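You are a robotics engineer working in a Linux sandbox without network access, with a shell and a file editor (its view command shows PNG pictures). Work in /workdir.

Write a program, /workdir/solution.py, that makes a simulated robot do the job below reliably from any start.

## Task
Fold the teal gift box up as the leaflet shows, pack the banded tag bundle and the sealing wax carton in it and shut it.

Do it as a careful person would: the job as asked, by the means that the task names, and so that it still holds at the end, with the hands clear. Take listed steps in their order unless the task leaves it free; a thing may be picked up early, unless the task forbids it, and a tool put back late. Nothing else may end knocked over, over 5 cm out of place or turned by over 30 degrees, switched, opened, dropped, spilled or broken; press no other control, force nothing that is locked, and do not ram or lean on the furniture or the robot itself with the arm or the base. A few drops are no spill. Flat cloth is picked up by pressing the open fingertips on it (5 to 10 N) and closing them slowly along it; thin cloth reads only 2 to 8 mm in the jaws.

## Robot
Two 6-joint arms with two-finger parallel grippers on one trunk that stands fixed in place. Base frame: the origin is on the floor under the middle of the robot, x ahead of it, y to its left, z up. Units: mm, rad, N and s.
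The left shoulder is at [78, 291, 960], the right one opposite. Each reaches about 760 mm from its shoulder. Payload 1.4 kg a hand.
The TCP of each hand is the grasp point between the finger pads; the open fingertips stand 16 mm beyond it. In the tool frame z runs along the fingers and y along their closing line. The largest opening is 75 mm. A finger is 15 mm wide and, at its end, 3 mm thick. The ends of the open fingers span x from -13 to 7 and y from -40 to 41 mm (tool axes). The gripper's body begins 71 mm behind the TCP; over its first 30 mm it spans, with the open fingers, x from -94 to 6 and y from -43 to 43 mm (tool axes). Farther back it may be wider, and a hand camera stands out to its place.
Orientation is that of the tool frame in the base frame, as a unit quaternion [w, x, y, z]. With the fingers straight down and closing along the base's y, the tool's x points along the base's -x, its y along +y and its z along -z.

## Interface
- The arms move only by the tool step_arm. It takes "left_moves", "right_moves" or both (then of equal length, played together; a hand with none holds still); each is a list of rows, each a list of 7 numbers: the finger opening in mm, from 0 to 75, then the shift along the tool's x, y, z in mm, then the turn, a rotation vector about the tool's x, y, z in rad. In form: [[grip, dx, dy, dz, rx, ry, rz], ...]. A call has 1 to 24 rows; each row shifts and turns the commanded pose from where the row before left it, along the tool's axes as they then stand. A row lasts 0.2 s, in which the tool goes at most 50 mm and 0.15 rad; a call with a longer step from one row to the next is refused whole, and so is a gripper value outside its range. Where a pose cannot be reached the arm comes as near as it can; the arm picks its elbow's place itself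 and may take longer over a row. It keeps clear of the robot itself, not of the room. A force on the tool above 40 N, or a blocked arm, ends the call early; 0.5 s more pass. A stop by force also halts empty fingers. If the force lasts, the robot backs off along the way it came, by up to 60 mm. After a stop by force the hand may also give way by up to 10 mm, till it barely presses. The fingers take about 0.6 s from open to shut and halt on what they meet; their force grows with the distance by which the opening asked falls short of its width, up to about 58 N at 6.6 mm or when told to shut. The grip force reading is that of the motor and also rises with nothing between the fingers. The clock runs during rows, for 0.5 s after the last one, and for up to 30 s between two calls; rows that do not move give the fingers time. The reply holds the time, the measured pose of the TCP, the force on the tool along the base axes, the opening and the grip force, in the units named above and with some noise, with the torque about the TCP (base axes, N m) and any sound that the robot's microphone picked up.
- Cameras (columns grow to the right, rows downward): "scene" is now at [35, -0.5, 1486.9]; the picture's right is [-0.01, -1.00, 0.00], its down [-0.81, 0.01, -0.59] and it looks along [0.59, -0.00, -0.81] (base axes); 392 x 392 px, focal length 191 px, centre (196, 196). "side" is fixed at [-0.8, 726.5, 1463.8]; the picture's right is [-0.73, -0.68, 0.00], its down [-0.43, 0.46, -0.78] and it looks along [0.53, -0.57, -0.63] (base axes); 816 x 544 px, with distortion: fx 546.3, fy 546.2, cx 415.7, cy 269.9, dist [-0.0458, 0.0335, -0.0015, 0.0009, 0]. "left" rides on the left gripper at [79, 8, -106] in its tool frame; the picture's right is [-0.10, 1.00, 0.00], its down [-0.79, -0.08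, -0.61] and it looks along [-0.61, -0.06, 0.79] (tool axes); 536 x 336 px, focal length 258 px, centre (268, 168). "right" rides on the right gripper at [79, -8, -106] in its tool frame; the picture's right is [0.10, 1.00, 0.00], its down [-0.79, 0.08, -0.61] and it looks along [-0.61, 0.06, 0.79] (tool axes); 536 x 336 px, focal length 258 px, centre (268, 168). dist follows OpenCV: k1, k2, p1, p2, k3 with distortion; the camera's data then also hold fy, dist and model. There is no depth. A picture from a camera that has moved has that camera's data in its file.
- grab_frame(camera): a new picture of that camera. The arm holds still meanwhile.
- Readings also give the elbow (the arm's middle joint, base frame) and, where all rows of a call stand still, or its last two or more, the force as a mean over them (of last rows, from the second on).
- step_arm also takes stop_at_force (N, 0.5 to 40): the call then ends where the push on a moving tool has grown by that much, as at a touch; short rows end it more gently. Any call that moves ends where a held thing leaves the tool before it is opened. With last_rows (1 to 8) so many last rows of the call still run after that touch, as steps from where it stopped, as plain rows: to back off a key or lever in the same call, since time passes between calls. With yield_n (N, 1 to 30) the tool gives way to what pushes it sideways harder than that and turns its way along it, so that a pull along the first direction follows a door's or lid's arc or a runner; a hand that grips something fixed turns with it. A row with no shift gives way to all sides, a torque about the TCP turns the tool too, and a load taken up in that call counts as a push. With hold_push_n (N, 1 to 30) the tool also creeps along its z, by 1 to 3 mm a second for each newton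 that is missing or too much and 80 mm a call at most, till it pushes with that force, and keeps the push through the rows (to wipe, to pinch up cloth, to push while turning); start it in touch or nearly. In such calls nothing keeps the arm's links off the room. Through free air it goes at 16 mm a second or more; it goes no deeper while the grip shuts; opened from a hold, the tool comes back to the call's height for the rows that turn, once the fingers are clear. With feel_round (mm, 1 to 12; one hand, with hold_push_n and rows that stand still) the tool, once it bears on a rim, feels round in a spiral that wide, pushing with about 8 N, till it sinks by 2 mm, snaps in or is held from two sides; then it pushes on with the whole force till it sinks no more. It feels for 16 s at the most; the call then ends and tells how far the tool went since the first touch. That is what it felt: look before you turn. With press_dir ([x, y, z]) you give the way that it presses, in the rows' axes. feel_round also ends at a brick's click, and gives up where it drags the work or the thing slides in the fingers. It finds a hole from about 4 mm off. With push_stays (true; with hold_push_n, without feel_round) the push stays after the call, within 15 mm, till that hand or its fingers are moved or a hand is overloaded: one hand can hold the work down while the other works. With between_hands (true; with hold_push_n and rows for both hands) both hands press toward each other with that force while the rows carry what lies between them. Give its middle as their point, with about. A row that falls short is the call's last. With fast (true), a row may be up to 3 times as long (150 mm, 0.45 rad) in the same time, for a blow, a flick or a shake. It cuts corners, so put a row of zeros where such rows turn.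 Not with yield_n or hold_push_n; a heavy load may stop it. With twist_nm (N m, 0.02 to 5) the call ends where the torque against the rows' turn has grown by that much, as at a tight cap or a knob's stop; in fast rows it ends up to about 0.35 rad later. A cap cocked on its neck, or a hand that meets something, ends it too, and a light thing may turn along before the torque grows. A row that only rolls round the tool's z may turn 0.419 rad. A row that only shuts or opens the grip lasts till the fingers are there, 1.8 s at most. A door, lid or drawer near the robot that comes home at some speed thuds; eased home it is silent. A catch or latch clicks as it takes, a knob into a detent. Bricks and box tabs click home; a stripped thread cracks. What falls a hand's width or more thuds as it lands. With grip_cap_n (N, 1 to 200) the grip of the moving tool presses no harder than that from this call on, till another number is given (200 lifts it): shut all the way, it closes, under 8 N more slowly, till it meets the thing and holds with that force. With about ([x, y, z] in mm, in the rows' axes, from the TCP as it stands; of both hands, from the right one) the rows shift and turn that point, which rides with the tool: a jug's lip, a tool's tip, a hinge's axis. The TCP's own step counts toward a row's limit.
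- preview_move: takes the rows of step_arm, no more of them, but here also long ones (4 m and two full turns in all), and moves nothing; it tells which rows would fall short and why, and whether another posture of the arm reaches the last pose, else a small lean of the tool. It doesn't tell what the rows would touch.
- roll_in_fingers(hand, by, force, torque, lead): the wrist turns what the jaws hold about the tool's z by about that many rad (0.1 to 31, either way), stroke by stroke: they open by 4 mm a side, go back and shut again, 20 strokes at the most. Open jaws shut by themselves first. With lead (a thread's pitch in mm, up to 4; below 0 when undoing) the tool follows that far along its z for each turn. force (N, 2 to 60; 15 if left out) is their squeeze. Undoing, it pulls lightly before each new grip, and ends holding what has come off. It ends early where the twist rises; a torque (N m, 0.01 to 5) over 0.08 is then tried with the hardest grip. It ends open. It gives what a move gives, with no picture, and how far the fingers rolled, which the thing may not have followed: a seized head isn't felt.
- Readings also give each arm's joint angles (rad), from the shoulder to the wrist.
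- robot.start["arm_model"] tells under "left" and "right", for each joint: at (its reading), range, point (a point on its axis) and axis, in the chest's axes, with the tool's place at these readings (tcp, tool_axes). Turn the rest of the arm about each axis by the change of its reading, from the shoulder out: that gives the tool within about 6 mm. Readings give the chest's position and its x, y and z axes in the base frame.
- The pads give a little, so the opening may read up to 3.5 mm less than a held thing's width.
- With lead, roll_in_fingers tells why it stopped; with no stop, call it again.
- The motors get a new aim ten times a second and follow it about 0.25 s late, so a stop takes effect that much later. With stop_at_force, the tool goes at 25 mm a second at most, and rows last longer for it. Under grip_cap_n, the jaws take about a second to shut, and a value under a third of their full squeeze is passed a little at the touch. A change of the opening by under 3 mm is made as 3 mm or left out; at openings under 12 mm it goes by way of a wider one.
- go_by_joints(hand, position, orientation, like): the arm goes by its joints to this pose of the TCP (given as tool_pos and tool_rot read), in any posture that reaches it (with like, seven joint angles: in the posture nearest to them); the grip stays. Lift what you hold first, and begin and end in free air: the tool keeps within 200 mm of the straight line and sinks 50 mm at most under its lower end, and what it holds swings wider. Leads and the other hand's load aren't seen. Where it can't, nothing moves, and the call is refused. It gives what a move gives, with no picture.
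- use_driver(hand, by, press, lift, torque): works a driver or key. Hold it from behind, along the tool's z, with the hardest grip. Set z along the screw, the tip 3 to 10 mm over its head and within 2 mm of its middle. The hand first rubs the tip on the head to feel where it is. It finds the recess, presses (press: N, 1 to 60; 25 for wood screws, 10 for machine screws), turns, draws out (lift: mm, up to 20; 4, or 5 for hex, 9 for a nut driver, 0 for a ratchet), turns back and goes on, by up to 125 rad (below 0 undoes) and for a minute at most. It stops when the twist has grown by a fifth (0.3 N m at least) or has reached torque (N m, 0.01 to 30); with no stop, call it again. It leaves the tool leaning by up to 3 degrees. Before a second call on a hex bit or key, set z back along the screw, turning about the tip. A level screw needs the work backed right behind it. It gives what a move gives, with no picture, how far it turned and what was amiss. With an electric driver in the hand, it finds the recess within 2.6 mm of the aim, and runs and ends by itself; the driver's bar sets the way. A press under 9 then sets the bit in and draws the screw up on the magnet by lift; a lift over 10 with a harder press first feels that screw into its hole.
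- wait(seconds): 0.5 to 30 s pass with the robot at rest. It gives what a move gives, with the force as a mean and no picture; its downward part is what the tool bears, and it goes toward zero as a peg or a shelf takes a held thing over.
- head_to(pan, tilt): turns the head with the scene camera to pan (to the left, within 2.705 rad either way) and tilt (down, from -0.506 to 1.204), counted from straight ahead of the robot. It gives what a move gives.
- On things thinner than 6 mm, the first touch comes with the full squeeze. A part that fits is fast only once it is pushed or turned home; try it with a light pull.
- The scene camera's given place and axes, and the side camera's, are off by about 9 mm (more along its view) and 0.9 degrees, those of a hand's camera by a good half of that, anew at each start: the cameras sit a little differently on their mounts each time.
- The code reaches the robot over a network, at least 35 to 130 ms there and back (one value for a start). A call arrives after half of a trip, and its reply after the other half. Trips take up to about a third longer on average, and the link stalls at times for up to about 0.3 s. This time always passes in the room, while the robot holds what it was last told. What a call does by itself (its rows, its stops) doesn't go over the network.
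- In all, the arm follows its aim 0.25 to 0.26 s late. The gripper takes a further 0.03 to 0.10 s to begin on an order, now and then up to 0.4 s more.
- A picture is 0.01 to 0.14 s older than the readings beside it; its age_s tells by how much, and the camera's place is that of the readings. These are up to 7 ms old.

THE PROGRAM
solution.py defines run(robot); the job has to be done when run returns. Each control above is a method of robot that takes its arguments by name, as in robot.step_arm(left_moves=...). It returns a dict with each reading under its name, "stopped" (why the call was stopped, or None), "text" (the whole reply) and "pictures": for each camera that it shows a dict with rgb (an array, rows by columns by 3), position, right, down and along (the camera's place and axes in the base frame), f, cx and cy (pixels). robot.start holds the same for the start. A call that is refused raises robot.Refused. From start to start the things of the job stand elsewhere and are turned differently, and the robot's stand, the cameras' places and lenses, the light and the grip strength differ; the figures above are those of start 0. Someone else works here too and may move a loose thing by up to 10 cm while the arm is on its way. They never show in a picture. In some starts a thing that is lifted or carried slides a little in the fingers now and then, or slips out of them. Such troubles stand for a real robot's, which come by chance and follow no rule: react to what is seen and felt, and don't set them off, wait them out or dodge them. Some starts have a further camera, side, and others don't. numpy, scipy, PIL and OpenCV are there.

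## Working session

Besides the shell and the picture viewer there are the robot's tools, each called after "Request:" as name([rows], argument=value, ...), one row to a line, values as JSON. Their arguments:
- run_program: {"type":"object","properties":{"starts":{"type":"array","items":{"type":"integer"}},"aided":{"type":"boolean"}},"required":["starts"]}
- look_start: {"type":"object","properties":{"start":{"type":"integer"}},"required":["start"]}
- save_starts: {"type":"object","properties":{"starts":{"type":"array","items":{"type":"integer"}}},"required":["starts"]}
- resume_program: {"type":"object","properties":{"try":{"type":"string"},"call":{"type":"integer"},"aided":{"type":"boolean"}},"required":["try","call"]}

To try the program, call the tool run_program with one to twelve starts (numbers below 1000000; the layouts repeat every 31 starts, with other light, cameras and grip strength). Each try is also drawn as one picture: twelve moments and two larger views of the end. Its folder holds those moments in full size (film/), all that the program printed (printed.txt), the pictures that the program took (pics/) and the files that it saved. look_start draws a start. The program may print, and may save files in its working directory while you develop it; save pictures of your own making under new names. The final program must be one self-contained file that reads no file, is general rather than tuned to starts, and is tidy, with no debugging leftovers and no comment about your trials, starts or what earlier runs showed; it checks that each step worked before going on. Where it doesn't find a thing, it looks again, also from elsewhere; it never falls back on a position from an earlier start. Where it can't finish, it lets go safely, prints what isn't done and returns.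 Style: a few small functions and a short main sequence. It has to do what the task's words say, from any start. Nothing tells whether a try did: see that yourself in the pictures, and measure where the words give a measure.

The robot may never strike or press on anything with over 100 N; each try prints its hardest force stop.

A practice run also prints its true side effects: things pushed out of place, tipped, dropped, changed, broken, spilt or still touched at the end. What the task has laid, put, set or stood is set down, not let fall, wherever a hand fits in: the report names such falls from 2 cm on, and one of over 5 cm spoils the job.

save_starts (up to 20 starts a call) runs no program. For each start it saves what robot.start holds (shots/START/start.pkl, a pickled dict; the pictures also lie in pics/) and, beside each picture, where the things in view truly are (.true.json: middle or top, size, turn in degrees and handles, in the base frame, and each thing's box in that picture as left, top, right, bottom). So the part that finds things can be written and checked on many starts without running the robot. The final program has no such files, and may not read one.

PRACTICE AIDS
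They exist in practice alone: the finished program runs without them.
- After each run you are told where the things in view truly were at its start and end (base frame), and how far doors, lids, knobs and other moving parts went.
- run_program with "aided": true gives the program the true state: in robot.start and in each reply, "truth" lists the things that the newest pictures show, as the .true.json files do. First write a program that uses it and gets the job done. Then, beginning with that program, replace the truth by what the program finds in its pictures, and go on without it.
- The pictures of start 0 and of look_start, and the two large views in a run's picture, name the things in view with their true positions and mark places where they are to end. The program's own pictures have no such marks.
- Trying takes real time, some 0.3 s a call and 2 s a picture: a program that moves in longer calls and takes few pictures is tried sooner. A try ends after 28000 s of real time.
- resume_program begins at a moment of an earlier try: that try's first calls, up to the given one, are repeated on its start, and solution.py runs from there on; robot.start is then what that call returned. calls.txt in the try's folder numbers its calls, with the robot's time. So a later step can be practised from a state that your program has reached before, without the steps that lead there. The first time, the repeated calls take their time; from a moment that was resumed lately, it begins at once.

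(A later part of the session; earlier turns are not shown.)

```bash
cd /workdir && cat src/d_move.py && cat src/e_find.py && cat dev/topseq.py
```

```text
# ---------------------------------------------------------------- moving

APART = 45          # mm that the arms keep between them


class Aim:
    """A point of the tool at a place, with the tool's axes, its opening and the force it pushes with.

    `pace` is in mm a row. `grip` is the opening to ask for where the jaws are to press on something.
    """

    def __init__(self, place, axes, opening, point=FINGERTIPS, push=(0, 0, 0), pace=40, grip=None):
        self.place, self.axes, self.opening, self.grip = vec(*place), axes, opening, grip
        self.point, self.push, self.pace = vec(*point), vec(*push), pace

    def tool(self):
        return pose(self.place - self.axes @ self.point, self.axes)

    def order(self):
        return self.opening if self.grip is None else self.grip

    def balls(self, coarse=False):
        return moved(self.tool(), hand_balls(round(self.opening), coarse))

    def but(self, **changes):
        return Aim(**{**vars(self), **changes})

    def shifted(self, *by):
        return self.but(place=self.place + by)

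    def eased(self, *by):
        """The same without a push, and perhaps shifted."""
        return self.but(place=self.place + (by or 0), push=(0, 0, 0), pace=30)

    def seen_from(self, frame):
        return self.but(place=apply(frame, self.place), axes=frame[:3, :3] @ self.axes, push=frame[:3, :3] @ self.push)


def still(aim, rows):
    """Keeps an aim up for some rows, stirring a little against the joints' friction."""
    return [aim.shifted(0, 0, .3 * (i % 2)) for i in range(rows)]


def landing(aim):
    """Comes down on a spot without a push, which would lead the soft arm astray in the air, and presses only then."""
    touch = aim.eased(0, 0, -3).but(pace=5)
    return [aim.eased(0, 0, 9), touch, touch.shifted(0, 0, -.3), aim.but(push=aim.push * min(1, 5 / norm(aim.push))), aim]


class Arm:
    """Turns wanted joint angles into rows, allowing for the joints' friction and give."""

    def __init__(self, hand):
        self.hand, self.slack, self.bias = hand, np.zeros(6), np.zeros(6)

    def read(self, reply):
        w, *axis = vec(*reply[self.hand + '_tool_rot'])
        turn = 2 * np.arctan2(norm(axis), w) * vec(*axis) / max(norm(axis), 1e-9)
        self.measured = pose(reply[self.hand + '_tool_pos'], rot(turn))
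        self.q, self.width = backward(self.hand, self.measured), reply[self.hand + '_gripper_width']

    def start_afresh(self, lost=True):
        """After a stop the robot's commanded pose is known only roughly, till the next rest in free air."""
        self.wanted, self.command, self.push, self.lost = self.q, self.measured, np.zeros(3), lost

    def bearable(self, q, point, push):
        """As much of a push as the arm can keep up between calls without counting as blocked."""
        lead = forward(self.hand, pushing(self.hand, q, point, push)) - forward(self.hand, q)
        return push * min(1, 82 / max(norm(lead[:3, 3]), 1))

    def command_for(self, q, point, push):
        self.slack = np.clip(self.slack + (q - self.wanted) / .002, -1, 1)
        self.wanted, self.push = q, push
        return forward(self.hand, pushing(self.hand, q, point, push) + STICTION * self.slack + self.bias)

    def rows_needed(self, command, speed):
        D = inv(self.command) @ command
        return int(max(norm(D[:3, 3]) / 49, norm(rotvec(D[:3, :3])) / .148) / speed) + 1

    def rows_to(self, command, count):
        rows = []
        for left in range(count, 0, -1):
            D = inv(self.command) @ command
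            row = np.r_[np.round(D[:3, 3] / left, 1), np.round(rotvec(D[:3, :3]) / left, 3)]
            self.command = self.command @ nudge(row)
            rows.append([float(self.opening), *map(float, row)])
        return rows


class Rig:
    """The robot, with what is known of it and of the box."""

    def __init__(self, robot):
        self.robot, self.arms, self.heard, self.table = robot, {h: Arm(h) for h in HANDS}, '', None
        pictures = robot.start['pictures']
        self.take(robot.start)
        for arm in self.arms.values():
            arm.start_afresh(False)
            arm.opening = 75
        self.given_mounts = {h: inv(self.arms[h].measured) @ camera_pose(pictures[h]) for h in HANDS}
        self.belief = Belief({h: find_mount(pictures[h], h) for h in HANDS})

    def take(self, reply):
        self.reply = reply
        for arm in self.arms.values():
            arm.read(reply)

    def tool(self, hand):
        return self.belief.tool(hand, self.arms[hand].q)

    def aimed(self, hand):
        return self.belief.tool(hand, self.arms[hand].wanted)

    def send(self, rows, options):
        """Runs rows; tells whether all were done."""
        total = len(next(iter(rows.values())))
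        for i in range(0, total, 24):
            self.take(self.robot.step_arm(**{h + '_moves': r[i:i + 24] for h, r in rows.items()}, **options))
            self.heard += str(self.reply.get('heard') or '')
            short = [h for h in rows if self.reply['stopped'] or any(key.startswith(h + ' hand') for key in self.reply)]
            if short:
                for h in short if i + 24 >= total else rows:
                    self.arms[h].start_afresh()
                return False
        return True

    def play(self, path, **options):
        """Runs a list of {hand: (joints, opening, point, push)}; tells whether all of it was done."""
        rows = {h: [] for h in path[0]}
        for i, moment in enumerate(path):
            pause, commands = i == len(path) - 1 or max(map(len, rows.values())) > 20, {}
            for h, (q, opening, point, push) in moment.items():
                arm = self.arms[h]
                arm.opening = np.clip(opening, 0, 75)
                commands[h] = arm.command_for(q, point, arm.bearable(q, point, push) if pause else push)
            count = max(self.arms[h].rows_needed(commands[h], 2 if options.get('fast') else 1) for h in rows)
            rows = {h: rows[h] + self.arms[h].rows_to(commands[h], count) for h in rows}
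            if pause:
                if not self.send(rows, options):
                    return False
                rows = {h: [] for h in rows}
        return True

    def go(self, ways, frame=None, **options):
        """Takes each hand straight through its list of aims, both in step. Aims are in the box's frame unless another is given."""
        frame = self.belief.box() if frame is None else frame
        now, path = {h: (self.aimed(h), self.arms[h].push) for h in ways}, []
        for aims in zip(*ways.values()):
            legs, count = {}, 1
            for h, aim in zip(ways, aims):
                aim, (T, push) = aim.seen_from(frame), now[h]
                start, turn = apply(T, aim.point), rotvec(aim.axes @ T[:3, :3].T)
                count = max(count, norm(aim.place - start) / aim.pace, norm(aim.tool()[:3, 3] - T[:3, 3]) / 40,
                            norm(turn) / min(.12, aim.pace / 250), norm(aim.push - push) / 6)
                legs[h], now[h] = (aim, start, T[:3, :3], turn, push), (aim.tool(), aim.push)
            for t in np.linspace(0, 1, int(np.ceil(count - 1e-3)) + 1)[1:]:
                path.append({h: (self.belief.joints(h, aim.but(place=start + t * (aim.place - start), axes=rot(t * turn) @ R).tool()),
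                                 aim.order(), aim.point, push + t * (aim.push - push))
                             for h, (aim, start, R, turn, push) in legs.items()})
        return self.play(path, **options)

    def outer_share(self, hand, aim):
        """What share of a downward push is borne by the finger that does not hold the aim's point."""
        across = turned(self.tool(hand), -2 * aim.point * (0, 1, 0)) / 1000
        force, torque = (vec(*self.reply[hand + key]) for key in ('_wrist_force', '_wrist_torque'))
        full = np.cross(across, (0, 0, max(force[2], 10)))
        return .5 + torque @ full / (full @ full)

    def off_aim(self, hand, aim):
        """By how much the hand's point lies beyond an aim, in the box's frame."""
        return apply(inv(self.belief.box()) @ self.tool(hand), aim.point) - aim.place

    def settle(self, hand):
        """Learns from a rest in free air by how much the arm misses its aim."""
        arm = self.arms[hand]
        if arm.lost or abs(arm.wanted - arm.q).max() > .025:
            arm.wanted, arm.command, arm.lost = arm.q, arm.measured @ inv(forward(hand, arm.wanted)) @ arm.command, False
        arm.bias = np.clip(arm.bias + .5 * (arm.wanted - arm.q), -.012, .012)

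    def reachable_above(self, hand, T, height):
        """Joint angles with the fingertips above those of T, leant outward as far as the wrist needs."""
        tips = apply(T, FINGERTIPS)
        tips[2] = max(tips[2], TABLE + height)
        out = tips - SHOULDER[hand]
        heading, best = np.degrees(np.arctan2(out[1], out[0])), None
        for lean in (*range(0, 61, 5), *range(-5, -31, -5)):
            q = self.belief.joints(hand, Aim(tips, leaning(lean, heading) @ T[:3, :3], 0).tool())
            if best is None or joint_room(q) > joint_room(best):
                best = q
            if joint_room(q) > .06:
                break
        return best

    def between(self, hand, start, goal):
        """Joint angles from one posture to another, never lower than the line between both ends."""
        ends = [apply(forward(hand, q), FINGERTIPS) for q in (start, goal)]
        way = []
        for t in np.linspace(0, 1, int(max(abs(goal - start).max() / .2, norm(ends[1] - ends[0]) / 50)) + 2)[1:]:
            q = start + t * (goal - start)
            T = forward(hand, q)
            sunk = (1 - t) * ends[0][2] + t * ends[1][2] - apply(T, FINGERTIPS)[2]
            higher = backward(hand, pose((0, 0, sunk)) @ T)
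            way.append(higher if sunk > 1 and joint_room(higher) > .02 else q)
        return way

    def commanded_balls(self, hand):
        arm = self.arms[hand]
        return arm_balls(hand, backward(hand, arm.command), arm.opening)

    def route(self, hand, goal, opening):
        """A way to those joint angles that keeps clear of the robot, the other arm and the box."""
        start, other = self.arms[hand].wanted, self.commanded_balls(OTHER[hand])
        frames, to_box, best = panel_frames(self.belief.angles()), inv(self.belief.box()), (-np.inf, None)

        def room(q):
            balls, own = arm_balls(hand, q, opening), moved(to_box @ self.belief.tool(hand, q), hand_balls(round(opening), True))
            return min(body_room(hand, balls), gap(balls, other) - APART, box_gap(own, frames) - 8)

        def aside(q, swing, up):
            return self.reachable_above(hand, pose((0, 0, up)) @ self.belief.tool(hand, q - vec(swing, 0, 0, 0, 0, 0)), 0)

        enough = min(room(start), room(goal), 0) - 1
        for swing, up in ((0, 0), (.25, 0), (0, 80), (.5, 40), (.25, 150), (.8, 100), (.5, 220)):
            stops = [start, aside(start, swing, up), aside(goal, swing, up), goal] if swing or up else [start, goal]
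            way = [q for a, b in zip(stops, stops[1:]) for q in self.between(hand, a, b)]
            least = min(map(room, way))
            if least > best[0] and min(map(joint_room, way)) > -.02:
                best = (least, way)
            if best[0] > enough:
                break
        return best[1] or [goal]

    def rise(self, hand, height):
        """Lifts a hand straight up if its fingertips are lower than that."""
        if apply(self.aimed(hand), FINGERTIPS)[2] < TABLE + height - 3:
            T = self.belief.tool(hand, self.reachable_above(hand, self.aimed(hand), height))
            self.go({hand: [Aim(apply(T, FINGERTIPS), T[:3, :3], self.arms[hand].opening)]}, pose())

    def travel(self, hand, aim, height=80, frame=None, gently=False):
        """Takes a hand over the top of the box to rest above an aim."""
        frame = self.belief.box() if frame is None else frame
        goal = self.reachable_above(hand, frame @ aim.tool(), height)
        self.belief.new_posture(hand)
        for _ in range(3):
            self.rise(hand, min(height, 80))
            way = self.route(hand, goal, aim.opening)
            if self.play([{hand: (q, aim.order(), FINGERTIPS, np.zeros(3))} for q in way + way[-1:]], fast=not gently):
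                return self.settle(hand)
            self.rise(hand, 130)
        raise Trouble(f'the {hand} arm cannot get through')

    def park(self, *hands):
        for h in hands:
            out = 50 if h == LEFT else -35
            aim = Aim(SHOULDER[h] + (290 * cos(out), 290 * sin(out), -20), hand_axes(90 + out, 20, out), 75)
            if norm(self.aimed(h)[:3, 3] - aim.tool()[:3, 3]) > 30:
                self.travel(h, aim, 190, pose())

    def picture(self, camera):
        picture = dict(self.robot.grab_frame(camera=camera)['pictures'][camera], name=camera)
        if camera in HANDS:
            picture['joints'] = backward(camera, camera_pose(picture) @ inv(self.given_mounts[camera]))
        picture['arms'] = {h: (arm.q, arm.width) for h, arm in self.arms.items()}
        return self.prepared(picture)

    def prepared(self, picture):
        """Adds to a picture how teal each pixel is, with nan where the robot's own arms may be."""
        hidden, to_camera = np.zeros(picture['rgb'].shape[:2], np.uint8), inv(self.belief.camera(picture))
        for h, (q, width) in picture['arms'].items():
            balls = moved(to_camera @ self.belief.tool(h, q) @ inv(forward(h, q)), arm_balls(h, q, width, False))
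            for ball in balls[balls[:, 2] > 50 + balls[:, 3]]:
                radius = (ball[3] + (1.5 if h == picture['name'] else 8)) * picture['f'] * norm(ball[:3]) / ball[2] ** 2
                cv2.circle(hidden, tuple(int(v) for v in project(picture, ball[:3])), int(radius) + 1, 1, -1)
        if picture['name'] in HANDS:
            hidden[int(project(picture, apply(inv(self.belief.mounts[picture['name']]), (8, 0, -63)))[1]):] = 1
        else:
            platform = apply(to_camera, [(x, y, 860) for x, y in ((160, 416), (160, -416), (0, -416), (0, 416))])
            cv2.fillConvexPoly(hidden, project(picture, platform).astype(np.int32), 1)
        picture['teal'], picture['blue'] = tealness(picture['rgb'])
        picture['teal'][hidden > 0] = np.nan
        return picture

    def look(self, camera, picture=None):
        """Updates the belief from one picture; tells whether the box was seen as believed."""
        return self.belief.see(picture or self.picture(camera), min(apply(self.tool(h), FINGERTIPS)[2] for h in HANDS) > TABLE + 45)


# ---------------------------------------------------------------- finding things

def seen_at(rig, picture, image, points, outside=np.nan):
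    """The values of an image at the pixels that show these points of the base frame."""
    pixels = project(picture, apply(inv(rig.belief.camera(picture)), points))
    return map_coordinates(image, [pixels[..., 1], pixels[..., 0]], order=1, cval=outside)


def best_place(rig, picture, image, inner, outers, *ranges):
    """The (x, y, yaw) at which an image is higher at the inner points than at any group of outer ones, with that contrast."""
    shifts, best = raised(list(product(*ranges[:2])), TABLE), (-np.inf, None)
    for yaw in ranges[2]:
        inside, *outside = (seen_at(rig, picture, image, shifts[:, None] + apply(flat_pose(0, 0, yaw, 0), points), 0).mean(1)
                            for points in (inner, *outers))
        scores = inside - (np.mean(outside, 0) + np.max(outside, 0)) / 2
        if scores.max() > best[0]:
            best = (scores.max(), vec(*shifts[scores.argmax(), :2], yaw))
    return best


def around(middle, reach, steps):
    return [m + np.arange(-(r // step), r // step + 1) * step for m, r, step in zip(middle, reach, steps)]


def find_box(rig, picture, middle, reach):
    """Searches a scene picture for the box, folded as it is believed to be."""
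    frames = panel_frames(rig.belief.angles())
    inner = np.vstack([apply(frames[name], raised(.85 * rim[::8, :2] + .15 * rim[:, :2].mean(0))) for name, rim in RIMS.items()])
    T = inv(rig.belief.camera(picture)) @ flat_pose(*middle)
    ring = raised([(u, v) for u in range(-190, 191, 18) for v in range(-240, 391, 18)])
    met = [np.isfinite(first_hit({name: T @ F for name, F in frames.items()}, apply(T, ring + (*step, 0))).min(0))
           for step in ((0, 0), (28, 0), (-28, 0), (0, 28), (0, -28))]
    teal = np.where(np.isnan(picture['teal']), .4, picture['teal'] > .14)
    contrast, place = best_place(rig, picture, teal, inner, [ring[~met[0] & np.any(met[1:], 0)]], *around(middle, reach, (14, 14, 6)))
    if contrast > .35:
        rig.belief.assume(Belief.PLACE, place, (14, 14, 4))
    return contrast > .35 and rig.look('scene', picture)


def search(rig, middle, reach):
    """Takes both arms out of the way and finds the box with the scene camera; gives the picture."""
    rig.park(*HANDS)
    for pan, tilt in ((None, None), (.3, 1.), (-.1, .85)):
        if pan is not None:
            rig.take(rig.robot.head_to(pan=pan, tilt=tilt))
        picture = rig.picture('scene')
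        if find_box(rig, picture, middle, reach):
            return picture
    raise Trouble('the box cannot be found')


def sight(rig, hand, shift=3, turn=1.5):
    """Looks at the box, which may have moved a little. Tells whether that hand saw it; if not, it was found from afar."""
    for more in (1, 5):
        rig.belief.unsettle(shift * more, turn * more)
        if rig.look(hand):
            return True
    search(rig, rig.belief.place.copy(), (112, 112, 36))
    return False


class Table:
    """Where the table's near edge runs and where its top is free, from a scene picture of the flat blank."""
    CELL, CORNER, SHAPE = 5, vec(100, -600), (160, 280)

    def __init__(self, rig, picture):
        cells = raised(self.CORNER + self.CELL * np.indices(self.SHAPE).reshape(2, -1).T, TABLE)
        r, g, b, teal = (seen_at(rig, picture, image, cells).reshape(self.SHAPE)
                         for image in (*cv2.split(picture['rgb'].astype(np.float32)), picture['teal']))
        blank = np.zeros(self.SHAPE, np.uint8)
        for _, _, _, outline in PANELS.values():
            cv2.fillConvexPoly(blank, np.round(self.index(apply(rig.belief.box(), raised(outline)))[:, ::-1]).astype(np.int32), 1)
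        away, yellow = distance_transform_edt(blank == 0) * self.CELL, (2 * g - r - b) / (r + g + 20)
        usual = np.nanpercentile(yellow[(away > 15) & (away < 60) & (teal < 0)], 70)
        self.bare = (teal < .05) & ((yellow > .55 * usual) | (np.minimum(r, g) > 246))
        self.edge = self.near_edge(binary_opening(self.bare, np.ones((4, 4))), away > 15)
        taken = ~self.bare & (away > 15) & np.isfinite(teal) & (self.inside(cells).reshape(self.SHAPE) > 12)
        self.free = distance_transform_edt(~binary_opening(taken, np.ones((3, 3)))) * self.CELL

    def index(self, points):
        return (points[..., :2] - self.CORNER) / self.CELL

    def near_edge(self, bare, uncovered):
        """The line x = a + b y on which most columns of the map begin to be table."""
        first, columns = bare.argmax(0), np.arange(self.SHAPE[1])
        ok = bare.any(0) & uncovered[np.maximum(first - 1, 0), columns]
        x, y = (self.CORNER + self.CELL * np.c_[first, columns][ok]).T
        lines = product(np.arange(120, 500, 3), np.linspace(-.25, .25, 51))
        return max(lines, key=lambda line: (abs(x - line[0] - line[1] * y) < 6).sum())

    def inside(self, points):
        """How far points lie beyond the near edge."""
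        return points[..., 0] - self.edge[0] - self.edge[1] * points[..., 1] - 8

    def room(self, points):
        """How far points lie from other things."""
        return map_coordinates(self.free, np.moveaxis(self.index(points), -1, 0), order=1, mode='nearest')
import sys,re,glob,pickle
for d in sorted(glob.glob(f'runs/{sys.argv[1]}_start*'),key=lambda d:int(d.split('start')[1])):
    L=open(d+'/log.txt').read().split('\n'); ang={r[0]:r[4] for r in pickle.load(open(d+'/log.pkl','rb'))}; on=False; out=[]
    for l in L:
        if l.startswith('VARIANT'): out.append(l[8:]+' |')
        if l.startswith('== fold_top') and not out: on=True
        if 'MARK raise' in l: on=False
        m=re.match(r'(\d+) \d+s\s+(\S+) (\S+)',l)
        if not(on and m): continue
        a=ang[max(x for x in ang if x<=int(m.group(1)))]; s=f"{a.get('top',0):.0f},{a.get('inner',0):.0f}"; w=re.search(r' g(\d+)/(\d+)',l)
        if m.group(3)=='fold+free': last='L'
        elif m.group(3)=='fold+more+free': last='O'
        elif m.group(3)=='fold+more': out.append(f'[{s} g{w.group(1)}/{w.group(2)}]'); last='S'
        elif m.group(3)=='swing': out.append(f"[f{a['front']:.0f} {s}]"); last=f'H'
        elif m.group(2)=='look' and 'last' in dir() and last: out.append(last+s+(f" f{a['front']:.0f}" if last=='H' else '')); last=''
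    print(d.split('start')[1]+':',*out)
```

```bash
cd /workdir && for s in 3 9; do echo "#### $s"; awk '/== roll_over/{c++} c>=1' runs/059_start$s/log.txt | grep -v "^  >" | cut -c1-150 | head -48; done; tail -12 runs/059_start23/log.txt | cut -c1-170
```

```text
#### 3
== roll_over
   SURPRISE {'front': np.float64(45.25000543974923), 'top': np.float64(4.046900074504578), 'inner': np.float64(60.67457233296867)}
292 578s look r 69/78 d[2 -1 0] E[-4 9 2]  | 
294 585s   l above+down e[0 -2 8] g40/0   
295 587s   l grip e[0 -2 7] g2/51   far=90 ffe=87
296 588s   l hold e[-1 1 2] g2/31   
297 588s look r 57/64 d[0 1 -0] E[-3 10 1] W far:81/90 ffe:82/87 | 
298 590s   r above+near e[4 -3 3] g75/0   front=63 inner=75
299 592s   r 0 e[2 2 13] g75/0  h[-1 -2 -0] near=76 far=91 front=91 nfe=92 inner=68 ffe=96
301 594s   r 1 e[4 7 10] g58/1  h[-0 -0 -0] front=89 nfe=90 inner=77 ffe=90 box[409 147 13]
302 596s   r 2 e[3 19 14] g49/2  h[-0 -0 -0] near=78 top=3 inner=88
   !303 stopped: stopped in row 6 (right hand): the held thing left the tool; the commanded pose 
304 599s   r 3 e[11 25 30] g41/1  h[3 -1 4] near=80 inner=97
305 602s   r 4 e[12 36 47] g24/25  h[1 1 -2] near=83 top=11 inner=115
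307 604s   r 5 e[11 30 47] g16/59  h[2 2 -2] near=86 top=37 inner=120
308 609s   r out e[-1 -1 0] g75/0   near=79 front=43 nfe=81 top=15 inner=65
   SURPRISE {'front': np.float64(41.26658453891549), 'top': np.float64(20.055248171050835), 'inner': np.float64(60.47774239572629)}
310 611s look r 73/86 d[-2 -1 -0] E[-2 10 0]  | far=82 fbe=86 ffe=78 box[412 146 15]
310 611s MARK roll_over 
== roll_over
314 626s look r 124/145 d[-2 0 1] E[-2 10 0]  | 
316 630s   l above+down e[-5 2 -0] g40/0   
317 632s   l grip e[-1 1 1] g2/54   near=90 nfe=86
318 634s   l hold e[-4 4 -1] g2/31   
319 634s look r 120/143 d[3 1 0] E[-1 10 1] W near:77/90 nfe:80/86 | 
320 636s   r above+near e[1 -1 1] g75/0   far=80 front=51 inner=69
321 638s   r 0 e[5 3 13] g75/0  h[2 -3 1] front=90 nfe=90 ffe=92
323 640s   r 1 e[2 5 7] g57/0  h[2 -1 1] front=83 top=17 inner=72 ffe=88
324 642s   r 2 e[1 20 13] g49/1  h[2 -1 1] front=81 top=15 inner=83
   !325 stopped: stopped in row 6 (right hand): the held thing left the tool; the commanded pose 
326 644s   r 3 e[2 26 10] g40/0  h[4 -4 2] far=83 front=89 top=24 inner=101 ffe=90 box[414 150 16]
327 647s   r 4 e[3 35 27] g22/23  h[4 -1 -0] far=85 top=33 inner=115
329 650s   r 5 e[1 28 26] g9/59  h[2 2 -2] far=88 top=58 inner=122
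332 654s look r 23/128 BAD d[0 0 0] E[-14 23 1] W nbe:87/69 front:90/82 top:86/18 inner:94/105 | near=87 nbe=69 front=82 top=18 inner=105 box[424 131 
333 654s look r 34/143 BAD d[0 0 0] E[-14 23 1] W nbe:87/69 front:90/82 top:86/18 inner:94/105 | 
   SURPRISE {'front': np.float64(50.68927297236263), 'top': np.float64(43.63556972069769), 'inner': np.float64(44.63764083984926)}
336 664s look s 280/296 d[-4 -1 -1] E[-0 7 0] W nbe:87/70 | box[420 133 13]
336 664s MARK roll_over 
== roll_over
339 676s look r 70/81 d[-3 0 0] E[0 7 1] W near:90/79 far:87/82 nfe:90/81 top:45/20 inner:46/69 ffe:90/81 | near=79 far=82 front=52 nfe=81 top=20 inne
341 680s   l above+down e[-1 2 4] g40/0   far=88 ffe=85
342 682s   l grip e[1 0 5] g3/30   far=90
343 683s   l hold e[-1 2 0] g2/29   ffe=87
344 683s look r 58/65 d[-5 1 0] E[3 10 2] W near:90/78 nfe:90/81 top:44/20 inner:46/69 | leaflet[778 218 883 -79]
345 685s   r above+near e[2 -3 -1] g75/0   
346 688s   r 0 e[3 3 15] g75/0  h[1 -2 -0] far=92 front=90 nfe=100 inner=64 ffe=91
348 690s   r 1 e[2 6 6] g57/1  h[1 -1 -1] far=89 front=84 nfe=89 inner=68 ffe=89
349 692s   r 2 e[3 19 11] g50/2  h[2 0 -0] inner=78
#### 9
== roll_over
244 493s look r 105/119 d[4 -3 2] E[-3 6 0] W inner:45/64 top:18/-1 | 
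246 497s   l above+down e[-5 0 0] g40/0   
247 499s   l grip e[-0 1 1] g2/50   nfe=87 near=91
248 500s   l hold e[-3 4 -1] g2/34   
249 500s look r 109/122 d[-1 1 0] E[-3 6 0] W nfe:82/87 inner:46/64 top:17/-1 near:81/90 | 
250 502s   r above+near e[2 -1 1] g75/0   inner=85 front=59 ffe=81 far=78
251 505s   r 0 e[7 4 11] g75/0  h[1 -3 1] nfe=90 inner=77 front=90 ffe=97 far=75 box[418 112 8]
253 507s   r 1 e[6 8 10] g57/0  h[1 -1 0] inner=84 front=83 ffe=88
254 509s   r 2 e[6 25 17] g50/3  h[1 -1 0] inner=89 top=2
256 510s   r 3 e[5 32 29] g42/2  h[2 -2 1] nfe=94 inner=93 top=3 front=91 ffe=99 far=80
257 513s   r 4 e[7 40 45] g22/27  h[2 -1 0] nfe=90 inner=123 top=12 ffe=90 far=84
259 516s   r 5 e[6 37 43] g9/54  h[1 -0 -0] top=54 far=87
   SURPRISE {'front': np.float64(46.364489598365836), 'top': np.float64(52.307194688350066), 'inner': np.float64(55.8755439618935)}
262 520s look r 71/90 d[-5 -3 -1] E[-2 5 0] W nfe:90/81 inner:56/82 top:52/24 front:46/51 near:90/82 ffe:90/80 | nfe=81 inner=82 top=24 front=51 near=
262 520s MARK roll_over 
== roll_over
267 530s look r 36/62 d[-3 1 -2]  W nfe:90/81 inner:56/82 top:51/24 near:90/82 ffe:90/80 | 
269 536s   l above+down e[-6 1 -1] g40/0   
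270 538s   l grip e[-6 1 -4] g2/51   ffe=86 far=89 box[414 108 8]
271 539s   l hold e[-9 3 -8] g2/34   
272 539s look r 35/64 d[-4 2 0] E[1 5 2] W nfe:90/80 inner:56/82 top:51/24 far:83/89 | 
273 542s   r above+near e[1 1 -0] g74/0   
274 545s   r 0 e[1 2 8] g75/2  h[-0 -1 0] nfe=93 inner=77 top=22 front=90 near=80 ffe=90
276 547s   r 1 e[-1 3 0] g57/1  h[-0 0 -0] nfe=87 inner=79 front=77 ffe=89
277 549s   r 2 e[-3 17 5] g49/1  h[-0 0 -0] inner=84 near=82
279 550s   r 3 e[-4 23 1] g41/0  h[0 -0 0] nfe=89 inner=102 top=29 front=85 near=87
280 553s   r 4 e[-2 28 10] g15/31  h[-1 0 -0] inner=124 top=43 front=90
282 556s   r 5 e[-3 20 5] g10/51  h[-4 3 -0] inner=121 top=59 box[412 104 11]
285 560s look r 15/68 BAD d[0 0 0] E[3 20 -1] W inner:94/101 top:86/25 front:90/83 | inner=101 top=25 front=83 back=2 box[412 93 11]
286 560s look r 15/70 BAD d[0 0 0] E[3 20 -1] W inner:94/101 top:86/25 front:90/83 | 
   SURPRISE {'front': np.float64(49.72379345053098), 'top': np.float64(52.75785047050049), 'inner': np.float64(53.934087707257476)}
289 570s look s 268/290 d[2 1 2] E[-6 3 -0]  | back=-0 box[422 84 12]
289 570s MARK roll_over 
== roll_over
292 581s look r 95/119 d[-2 -2 0] E[-5 4 -0] W nfe:90/81 inner:54/82 top:52/25 near:90/82 ffe:90/80 | nfe=81 inner=82 front=52 near=82 ffe=80 far=81
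294 586s   l above+down e[-6 1 0] g40/0   
295 588s   l grip e[-6 1 -2] g2/51   nfe=88 near=91 box[417 83 12]
296 589s   l hold e[-9 5 -4] g2/34   
297 589s look r 104/117 d[3 -1 0] E[-3 5 0] W inner:55/82 top:52/25 ffe:90/80 | 
298 591s   r above+near e[0 -0 1] g75/0   
299 594s   r 0 e[7 6 13] g75/0  h[2 -2 1] nfe=90 inner=73 front=90 ffe=93 box[419 89 15]
301 595s   r 1 e[4 4 6] g57/1  h[1 0 0] nfe=88 inner=76 front=69 ffe=85
302 597s   r 2 e[3 18 10] g52/24  h[1 0 0] inner=95 top=12
304 599s   r 3 e[2 24 12] g44/22  h[2 -1 1] nfe=91 inner=113 top=9 front=75 ffe=90 far=90
305 602s   r 4 e[4 38 29] g44/32  h[2 -0 0] nfe=89 inner=120 top=-1
306 606s   r out e[0 -3 -3] g75/0   nfe=86 inner=80 top=13 front=43 ffe=77 far=81
308 608s look r 100/112 d[-7 -2 0]  W inner:51/80 top:41/13 | nfe=79 near=82
78 132s SHIFT [549 174 13] -> [489 374 -23] 
   SURPRISE {'near': np.float64(19.691992949003605)}
81 141s look l 83/100 d[-1 -1 -0]  W near:19/0 | 
82 144s   l above+down e[-2 2 -3] g40/0   
83 147s   l grip e[-3 3 -5] g0/42   
84 148s   l hold e[-3 3 -4] g0/42   
87 154s look l 17/119 BAD d[0 0 0] E[-63 192 -37] W near:80/0 | 
88 154s look l 24/106 BAD d[0 0 0] E[-63 192 -37] W near:80/0 | 
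91 157s look s 69/289 BAD d[0 0 0] E[-63 80 -7]  | 
93 159s look s 69/292 BAD d[0 0 0] E[-63 80 -7]  | 
95 161s look s 70/289 BAD d[0 0 0] E[-63 80 -7]  | 
95 161s TROUBLE the box cannot be found 
```

```bash
cd /workdir && ls runs | grep -E "^05[01]" | tr '\n' ' '; echo; grep -v "^  >" runs/051_start9/log.txt | awk '/== fold top|== fold inner/{c=1} c' | cut -c1-140 | head -64; sed -n 1,40p /tmp/r13.py; grep -n "near" runs/059_start23/log.txt | head -20 | cut -c1-160
```

```text
050_start0 050_start12 050_start14 050_start19 050_start2 050_start23 050_start27 050_start5 050_start6 050_start9 051_start0 051_start12 051_start14 051_start19 051_start2 051_start21 051_start23 051_start25 051_start27 051_start5 051_start6 051_start9 
== fold top
145 276s look l 64/65 d[-1 3 -1] E[-7 2 0]  | 
146 279s   l above+land e[-5 2 -6] g74/0 o0.35  
147 281s   l grip e[-4 -1 -6] g68/9   
149 287s   l fold+free e[1 -0 -0] g75/0   inner=16 top=3
150 287s look l 60/61 d[2 -1 -0] E[-8 0 0] W top:7/3 | 
151 291s   l above+land e[-7 1 -5] g74/0 o0.75  
152 293s   l grip e[-6 1 -6] g69/14   
154 299s   l fold+free e[1 1 1] g74/0   inner=37
155 299s look l 62/66 d[1 1 -0] E[-8 0 -0] W inner:27/37 top:16/5 | 
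159 302s look l 66/70 d[0 1 -1] E[-8 -1 -0] W inner:28/37 top:15/5 | 
160 306s   l above+land e[-2 1 -5] g74/0 o0.82  
161 308s   l grip e[-3 9 -4] g37/6   inner=66 top=12
163 314s   l fold+free e[1 0 1] g75/0   inner=38 top=42
164 314s look l 82/94 d[-1 1 -0] E[-8 0 0] W inner:42/38 top:38/42 | 
165 317s   l above+land e[1 2 -4] g75/0   
167 327s   l fold+more+free e[-0 1 -1] g75/0   inner=43 top=52
168 327s look l 86/97 d[-0 -1 -0] E[-7 1 0] W inner:54/43 top:41/52 | 
168 327s MARK fold 
== fold front
169 331s   l above+land e[-2 0 -5] g74/0 o0.73  
170 332s   l grip e[-0 -1 -6] g65/9   top=54 box[392 108 4]
   !171 stopped: stopped in row 13 (left hand): the held thing left the tool; the commanded pose 
171 336s   l fold+free e[-2 -7 -71] g50/1   inner=46 top=59 front=19 box[392 116 4]
173 338s look l 101/117 d[-0 -10 0] E[-9 3 0] W inner:51/43 top:43/52 | inner=43 top=52 front=16 box[393 120 4]
177 342s look l 110/123 d[-2 -1 -0] E[-8 4 1] W inner:49/43 top:45/52 | 
178 345s   l above+land e[-2 1 -5] g74/0 o0.61  
179 347s   l grip e[-2 1 -5] g66/10   top=66
181 353s   l fold+free e[-1 2 -0] g75/0   inner=36 top=52 front=33 far=77
182 353s look l 101/113 d[2 2 1] E[-9 1 0] W inner:44/36 top:43/52 | 
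183 357s   l above+land e[-2 0 -4] g74/0 o0.66  inner=38
184 360s   l grip e[-2 4 -5] g59/2   inner=40 front=39
186 366s   l fold+free e[-1 -0 -1] g75/0   top=48 front=36 near=74 far=73
187 366s look l 102/115 d[-1 1 0] E[-8 2 0] W top:43/48 | 
188 370s   l above+land e[-2 -0 -4] g75/0 o0.66  top=50
189 372s   l grip e[-1 2 -4] g61/1   front=38 box[393 116 4]
191 378s   l fold+free e[-1 1 -1] g75/0   inner=38
192 378s look l 106/116 d[0 1 -0] E[-8 1 0] W top:43/49 | 
192 378s MARK fold 
== lock_front
== roll_over
== straighten
196 386s look l 88/97 d[-2 -2 1] E[-7 3 1] W top:43/49 | 
197 387s   l above+down e[-1 2 -3] g41/0   
198 389s   l grip e[-3 4 -5] g2/30   front=32 ffe=83 far=89 box[389 116 5]
199 390s   l hold e[-4 3 -6] g2/29   
200 391s MARK straighten ffe=72 far=81
205 399s look r 77/94 d[7 3 2] E[-6 2 -0] W front:37/32 | 
207 404s   l above+down e[-1 -2 1] g40/0   
208 405s   l grip e[0 -2 2] g5/3   nfe=76 front=30 near=84 box[394 116 6]
209 407s   l hold e[-2 1 -0] g2/33   nfe=84 near=89
210 407s look r 78/96 d[1 4 -0] E[-7 -1 -1] W nfe:71/84 front:35/28 near:74/89 | 
212 411s   r above+near+push e[-0 7 10] g54/1  h[0 -3 1] nfe=88 top=46 front=72 ffe=86 far=74
214 414s   r bear e[-3 22 17] g36/6  h[0 -2 0] inner=48 front=83 ffe=110 far=77
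216 418s   r roll e[-4 14 30] g10/29  h[0 -2 0] nfe=98 inner=35 top=57 front=91 ffe=125 far=84
218 421s   r pinch e[-2 13 31] g0/42  h[0 -1 0] nfe=90 top=72 front=89 ffe=93 far=87
221 428s look r 83/102 d[-5 -7 -0] E[-3 6 -0] W inner:49/44 top:45/52 near:76/82 | nfe=80 inner=44 top=52 front=50 near=82 ffe=80 far=81
221 428s MARK roll_over 
== roll_over
== straighten
224 433s look l 101/111 d[4 2 0] E[-6 3 0] W inner:48/44 top:45/52 | 
225 435s   l above+down e[-1 -2 0] g40/0   
226 436s   l grip e[-3 1 -3] g5/2   ffe=82 far=84 box[385 114 5]
227 438s   l hold e[-4 1 -4] g2/33   front=48 ffe=87 far=90
import sys; sys.argv=['x']; sys.path.insert(0,'/workdir/dev'); import res; from res import *
ns={}; s=open('/workdir/src/h_front.py').read(); exec(s[s.index('ROLL = '):s.index('STANDING =')],ns)
L=np.array([(*r,.62,.62) for leg in ns['ROLL'] for r in leg],float); L[:,1]-=1.4
def rep(W,S):
    T,o,ts=simulate(W,S,.05); g=good(o); e=o[-1]
    print(' | '.join(f'{p} {g[S["split"]==k].mean():.2f} t{np.median(e[g&(S["split"]==k),1]) if (g&(S["split"]==k)).any() else 0:.0f}' for k,p in enumerate(res.sp)),f'all {g.mean():.2f}',flush=True); return o
if __name__=='__main__':
    res.sp=((85,2),(65,2),(50,2),(70,20),(55,18),(33,33),(2,65),(24,82))
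    o=rep(expand(L,(2,4,6,8,11)),wide(400,1))
    print(o[-1,:64:8,:7].round())
19:== fold near
33:50 73s look l 42/45 d[2 -1 -0] E[-2 -7 -1] W near:21/0 | 
38:54 86s look l 37/46 d[4 0 0] E[-4 -8 -1] W near:33/0 | 
43:58 98s look l 32/44 d[5 1 -0] E[-11 -8 -0] W near:47/0 | 
46:62 103s look l 132/169 d[-10 1 1] E[-1 -8 -1] W near:31/0 | 
48:66 110s look l 126/174 d[2 8 -0] E[-2 -6 -1] W near:32/0 | box[555 180 14]
50:70 113s look l 59/88 d[2 -2 -1] E[-4 -6 -1] W near:31/0 | 
53:74 126s look l 17/65 BAD d[0 0 0] E[0 -6 -1] W near:82/0 | 
54:75 126s look l 27/71 BAD d[0 0 0] E[0 -6 -1] W near:82/0 | 
60:   SURPRISE {'near': np.float64(19.691992949003605)}
61:81 141s look l 83/100 d[-1 -1 -0]  W near:19/0 | 
65:87 154s look l 17/119 BAD d[0 0 0] E[-63 192 -37] W near:80/0 | 
66:88 154s look l 24/106 BAD d[0 0 0] E[-63 192 -37] W near:80/0 | 
```

```bash
cd /workdir && python3 dev/topseq.py 059 | cut -c1-200; python3 dev/topseq.py 058 | cut -c1-100; sed -n 19,62p runs/059_start23/log.txt | cut -c1-150; cat src/b_box.py | head -48
```

```text
0: L0,4 L-0,22 [10,118 g19/0] S1,58 O2,88 [f42 -1,42] H-1,67 f19
2: L-1,5 L-0,11 L-2,12 L-2,13 L-0,19 [0,52 g45/16] S-0,26 L1,43 O1,76 [f39 0,44] H0,58 f17 [f44 -1,38] H-1,58 f21
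3: L-1,8 L-0,17 L-0,23 [0,64 g44/15] S0,36 O1,68 [f40 1,41] H1,64 f18
4: L-0,16 L0,28 [5,102 g20/0] S1,59 O1,88 [f45 -1,38] H-1,68 f17
5: L-0,12 L-0,20 L0,26 [0,70 g40/11] S0,39 O1,66 O5,88 [f43 3,36] H3,63 f20
9: L1,15 L0,26 [0,65 g42/13] S0,37 O1,58 O1,87 [f43 -1,40] H-1,66 f20 [f46 -1,37] H-1,63 f22
13: L-1,5 L-2,12 L-0,20 L0,24 [0,68 g42/10] S0,38 O1,59 O4,88 [f43 2,37] H2,64 f19
14: L-2,8 L-0,21 [0,77 g42/9] S1,40 O1,72 O5,88 [f36 4,44] H3,68 f16 [f43 2,38] H3,64 f19
16: L-1,10 L-0,20 L0,22 [0,65 g44/16] S-0,38 L1,51 O1,84 [f40 -0,43] H-0,66 f18 [f44 -2,39] H-1,64 f20
20: L-0,17 L-2,13 L-2,13 L-1,18 [1,19 g20/0] S1,19 L0,37 O1,48 O1,62 O5,88 [f43 2,36] H2,62 f20
23:
25: L-2,6 L-0,20 L1,33 [10,122 g21/0] S1,62 O4,88 [f40 1,41] H2,66 f18
1: 2 14 16 |
3: 2 14 22 |
6: 2 14 30 |
7: 2 22 16 |
8: 2 22 22 |
10: 2 22 30 |
11: 4.5 14 16 |
14: 4.5 14 22 |
21: 4.5 14 30 |
23: 4.5 22 16 |
25: 4.5 22 22 |
27: 4.5 22 30 |
== fold near
  > press_move l sp1 ro40 le5 to-35 s0.12 c0.00 pair0.00
31 37s SHIFT [529 97 20] -> [559 257 20] 
34 43s look l 148/204 d[-0 0 -0]   | 
35 46s   l above+down+hold e[1 -1 -3] g0/40   
38 52s look l 126/154 d[10 10 -1] E[-2 -7 -1]  | box[549 246 11]
38 52s SHIFT [547 239 10] -> [559 257 20] 
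39 55s   l above+down+hold e[1 4 -4] g0/40   
42 58s look l 148/206 d[-3 -1 -0] E[-1 -8 -0]  | box[563 266 10]
  > fold_move l al35 pi20 fl0 le15 s-0.06 c0.19 pair-0.06
46 63s look l 61/67 d[-1 -1 1] E[-1 -7 -1]  | 
47 66s   l above+land e[-1 8 -5] g75/0 o0.24  
48 69s   l grip e[-3 8 -5] g70/11   
49 73s   l fold+free e[1 2 -2] g75/0   
50 73s look l 42/45 d[2 -1 -0] E[-2 -7 -1] W near:21/0 | 
  > fold_move l al0 pi30 fl0 le15 s-0.04 c0.17 pair-0.04
51 79s   l above+land e[-0 9 -5] g75/0 o0.52  
52 81s   l grip e[-1 8 -6] g48/5   
53 86s   l fold+free e[1 1 1] g75/0   
54 86s look l 37/46 d[4 0 0] E[-4 -8 -1] W near:33/0 | 
  > fold_move l al0 pi30 fl0 le15 s-0.04 c0.17 pair-0.04
55 91s   l above+land e[-2 9 -5] g74/0 o0.84  
56 94s   l grip e[-2 9 -6] g25/5   box[559 266 10]
57 98s   l fold+free e[-1 2 -0] g75/0   
58 98s look l 32/44 d[5 1 -0] E[-11 -8 -0] W near:47/0 | 
  > press_move l sp1 ro80 le5 to-35 s0.13 c0.00 pair0.00
58 98s SHIFT [551 258 10] -> [551 178 10] 
62 103s look l 132/169 d[-10 1 1] E[-1 -8 -1] W near:31/0 | 
63 106s   l above+down+hold e[1 3 -3] g0/28   
66 110s look l 126/174 d[2 8 -0] E[-2 -6 -1] W near:32/0 | box[555 180 14]
  > fold_move l al-35 pi20 fl0 le0 s-0.01 c0.14 pair-0.01
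70 113s look l 59/88 d[2 -2 -1] E[-4 -6 -1] W near:31/0 | 
71 117s   l above+land e[0 4 -5] g75/0   
73 126s   l fold+more+free e[1 1 -1] g75/0   box[551 180 14]
74 126s look l 17/65 BAD d[0 0 0] E[0 -6 -1] W near:82/0 | 
75 126s look l 27/71 BAD d[0 0 0] E[0 -6 -1] W near:82/0 | 
78 132s look s 270/295 d[-2 0 -0] E[-2 -6 -1]  | 
78 132s MARK fold 
== fold far
  > pinch_move l si-1 al35 pi10 fl0 ti0 s0.07 c0.03 pair0.00
78 132s SHIFT [549 174 13] -> [489 374 -23] 
   SURPRISE {'near': np.float64(19.691992949003605)}
81 141s look l 83/100 d[-1 -1 -0]  W near:19/0 | 
82 144s   l above+down e[-2 2 -3] g40/0   


# ---------------------------------------------------------------- the blank

HALF = 1.4          # half the card's thickness
SET = .55           # the share of a fold that a crease keeps


def mirrored(outline):
    return [(-u, v) for u, v in outline][::-1]


def make_panels():
    """For each panel: its parent, a point of its crease, the crease's direction and its outline, all lying flat."""
    def both(half):
        return half + mirrored(half)
    panels = {'base': (None, None, None, both([(94, -86.6), (94, 86.6)])),
              'front': ('base', (0, -86.6), (-1, 0), both([(95, -137.6), (95, -86.6)])),
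              'top': ('front', (0, -137.6), (-1, 0), both([(91.5, -144.3), (91.5, -137.6)])),
              'inner': ('top', (0, -144.3), (-1, 0), both([(88, -192), (91, -144.3)])),
              'back': ('base', (0, 86.6), (1, 0), both([(94, 86.6), (94, 137.6)])),
              'lid': ('back', (0, 137.6), (1, 0), both([(89.6, 137.6), (89.6, 300.6)])),
              'flap': ('lid', (0, 300.6), (1, 0), both([(85, 300.6), (73, 343)]))}
    ear = [(98, 83.3), (143.3, 83.3), (143.3, 121), (133.5, 141.3), (98, 141.3)]
    wing = [(89.6, 144), (101, 148), (113, 159), (124, 175), (132.5, 192), (132.5, 277), (89.6, 294)]
    for side, s, put in (('far', 1, list), ('near', -1, mirrored)):
        panels[side] = ('base', (94 * s, 0), (0, -s), put([(94, -83.3), (145.2, -83.3), (145.2, 83.3), (94, 83.3)]))
        panels[side + ' front ear'] = (side, (0, -83.3), (-1, 0), put([(u, -v) for u, v in ear][::-1]))
        panels[side + ' back ear'] = (side, (0, 83.3), (1, 0), put(ear))
        panels[side + ' wing'] = ('lid', (89.6 * s, 0), (0, -s), put(wing))
        panels[side + ' tab'] = ('inner', (0, -192), (-1, 0), put([(35, -195), (66, -195), (67.5, -192), (33.5, -192)]))
    return panels


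PANELS = make_panels()
CREASES = [name for name in PANELS if name != 'base' and 'tab' not in name]


def panel_frames(angles):
    """For each panel the pose that takes its flat outline (at z = 0) to its place in the box's frame."""
    frames = {'base': pose((0, 0, HALF))}
    for name, (parent, point, axis, _) in PANELS.items():
        if parent:
            R, p = rot(np.radians(angles.get(name, 0)) * vec(*axis, 0)), vec(*point, 0)
            frames[name] = frames[parent] @ pose(p - R @ p, R)
    return frames
```

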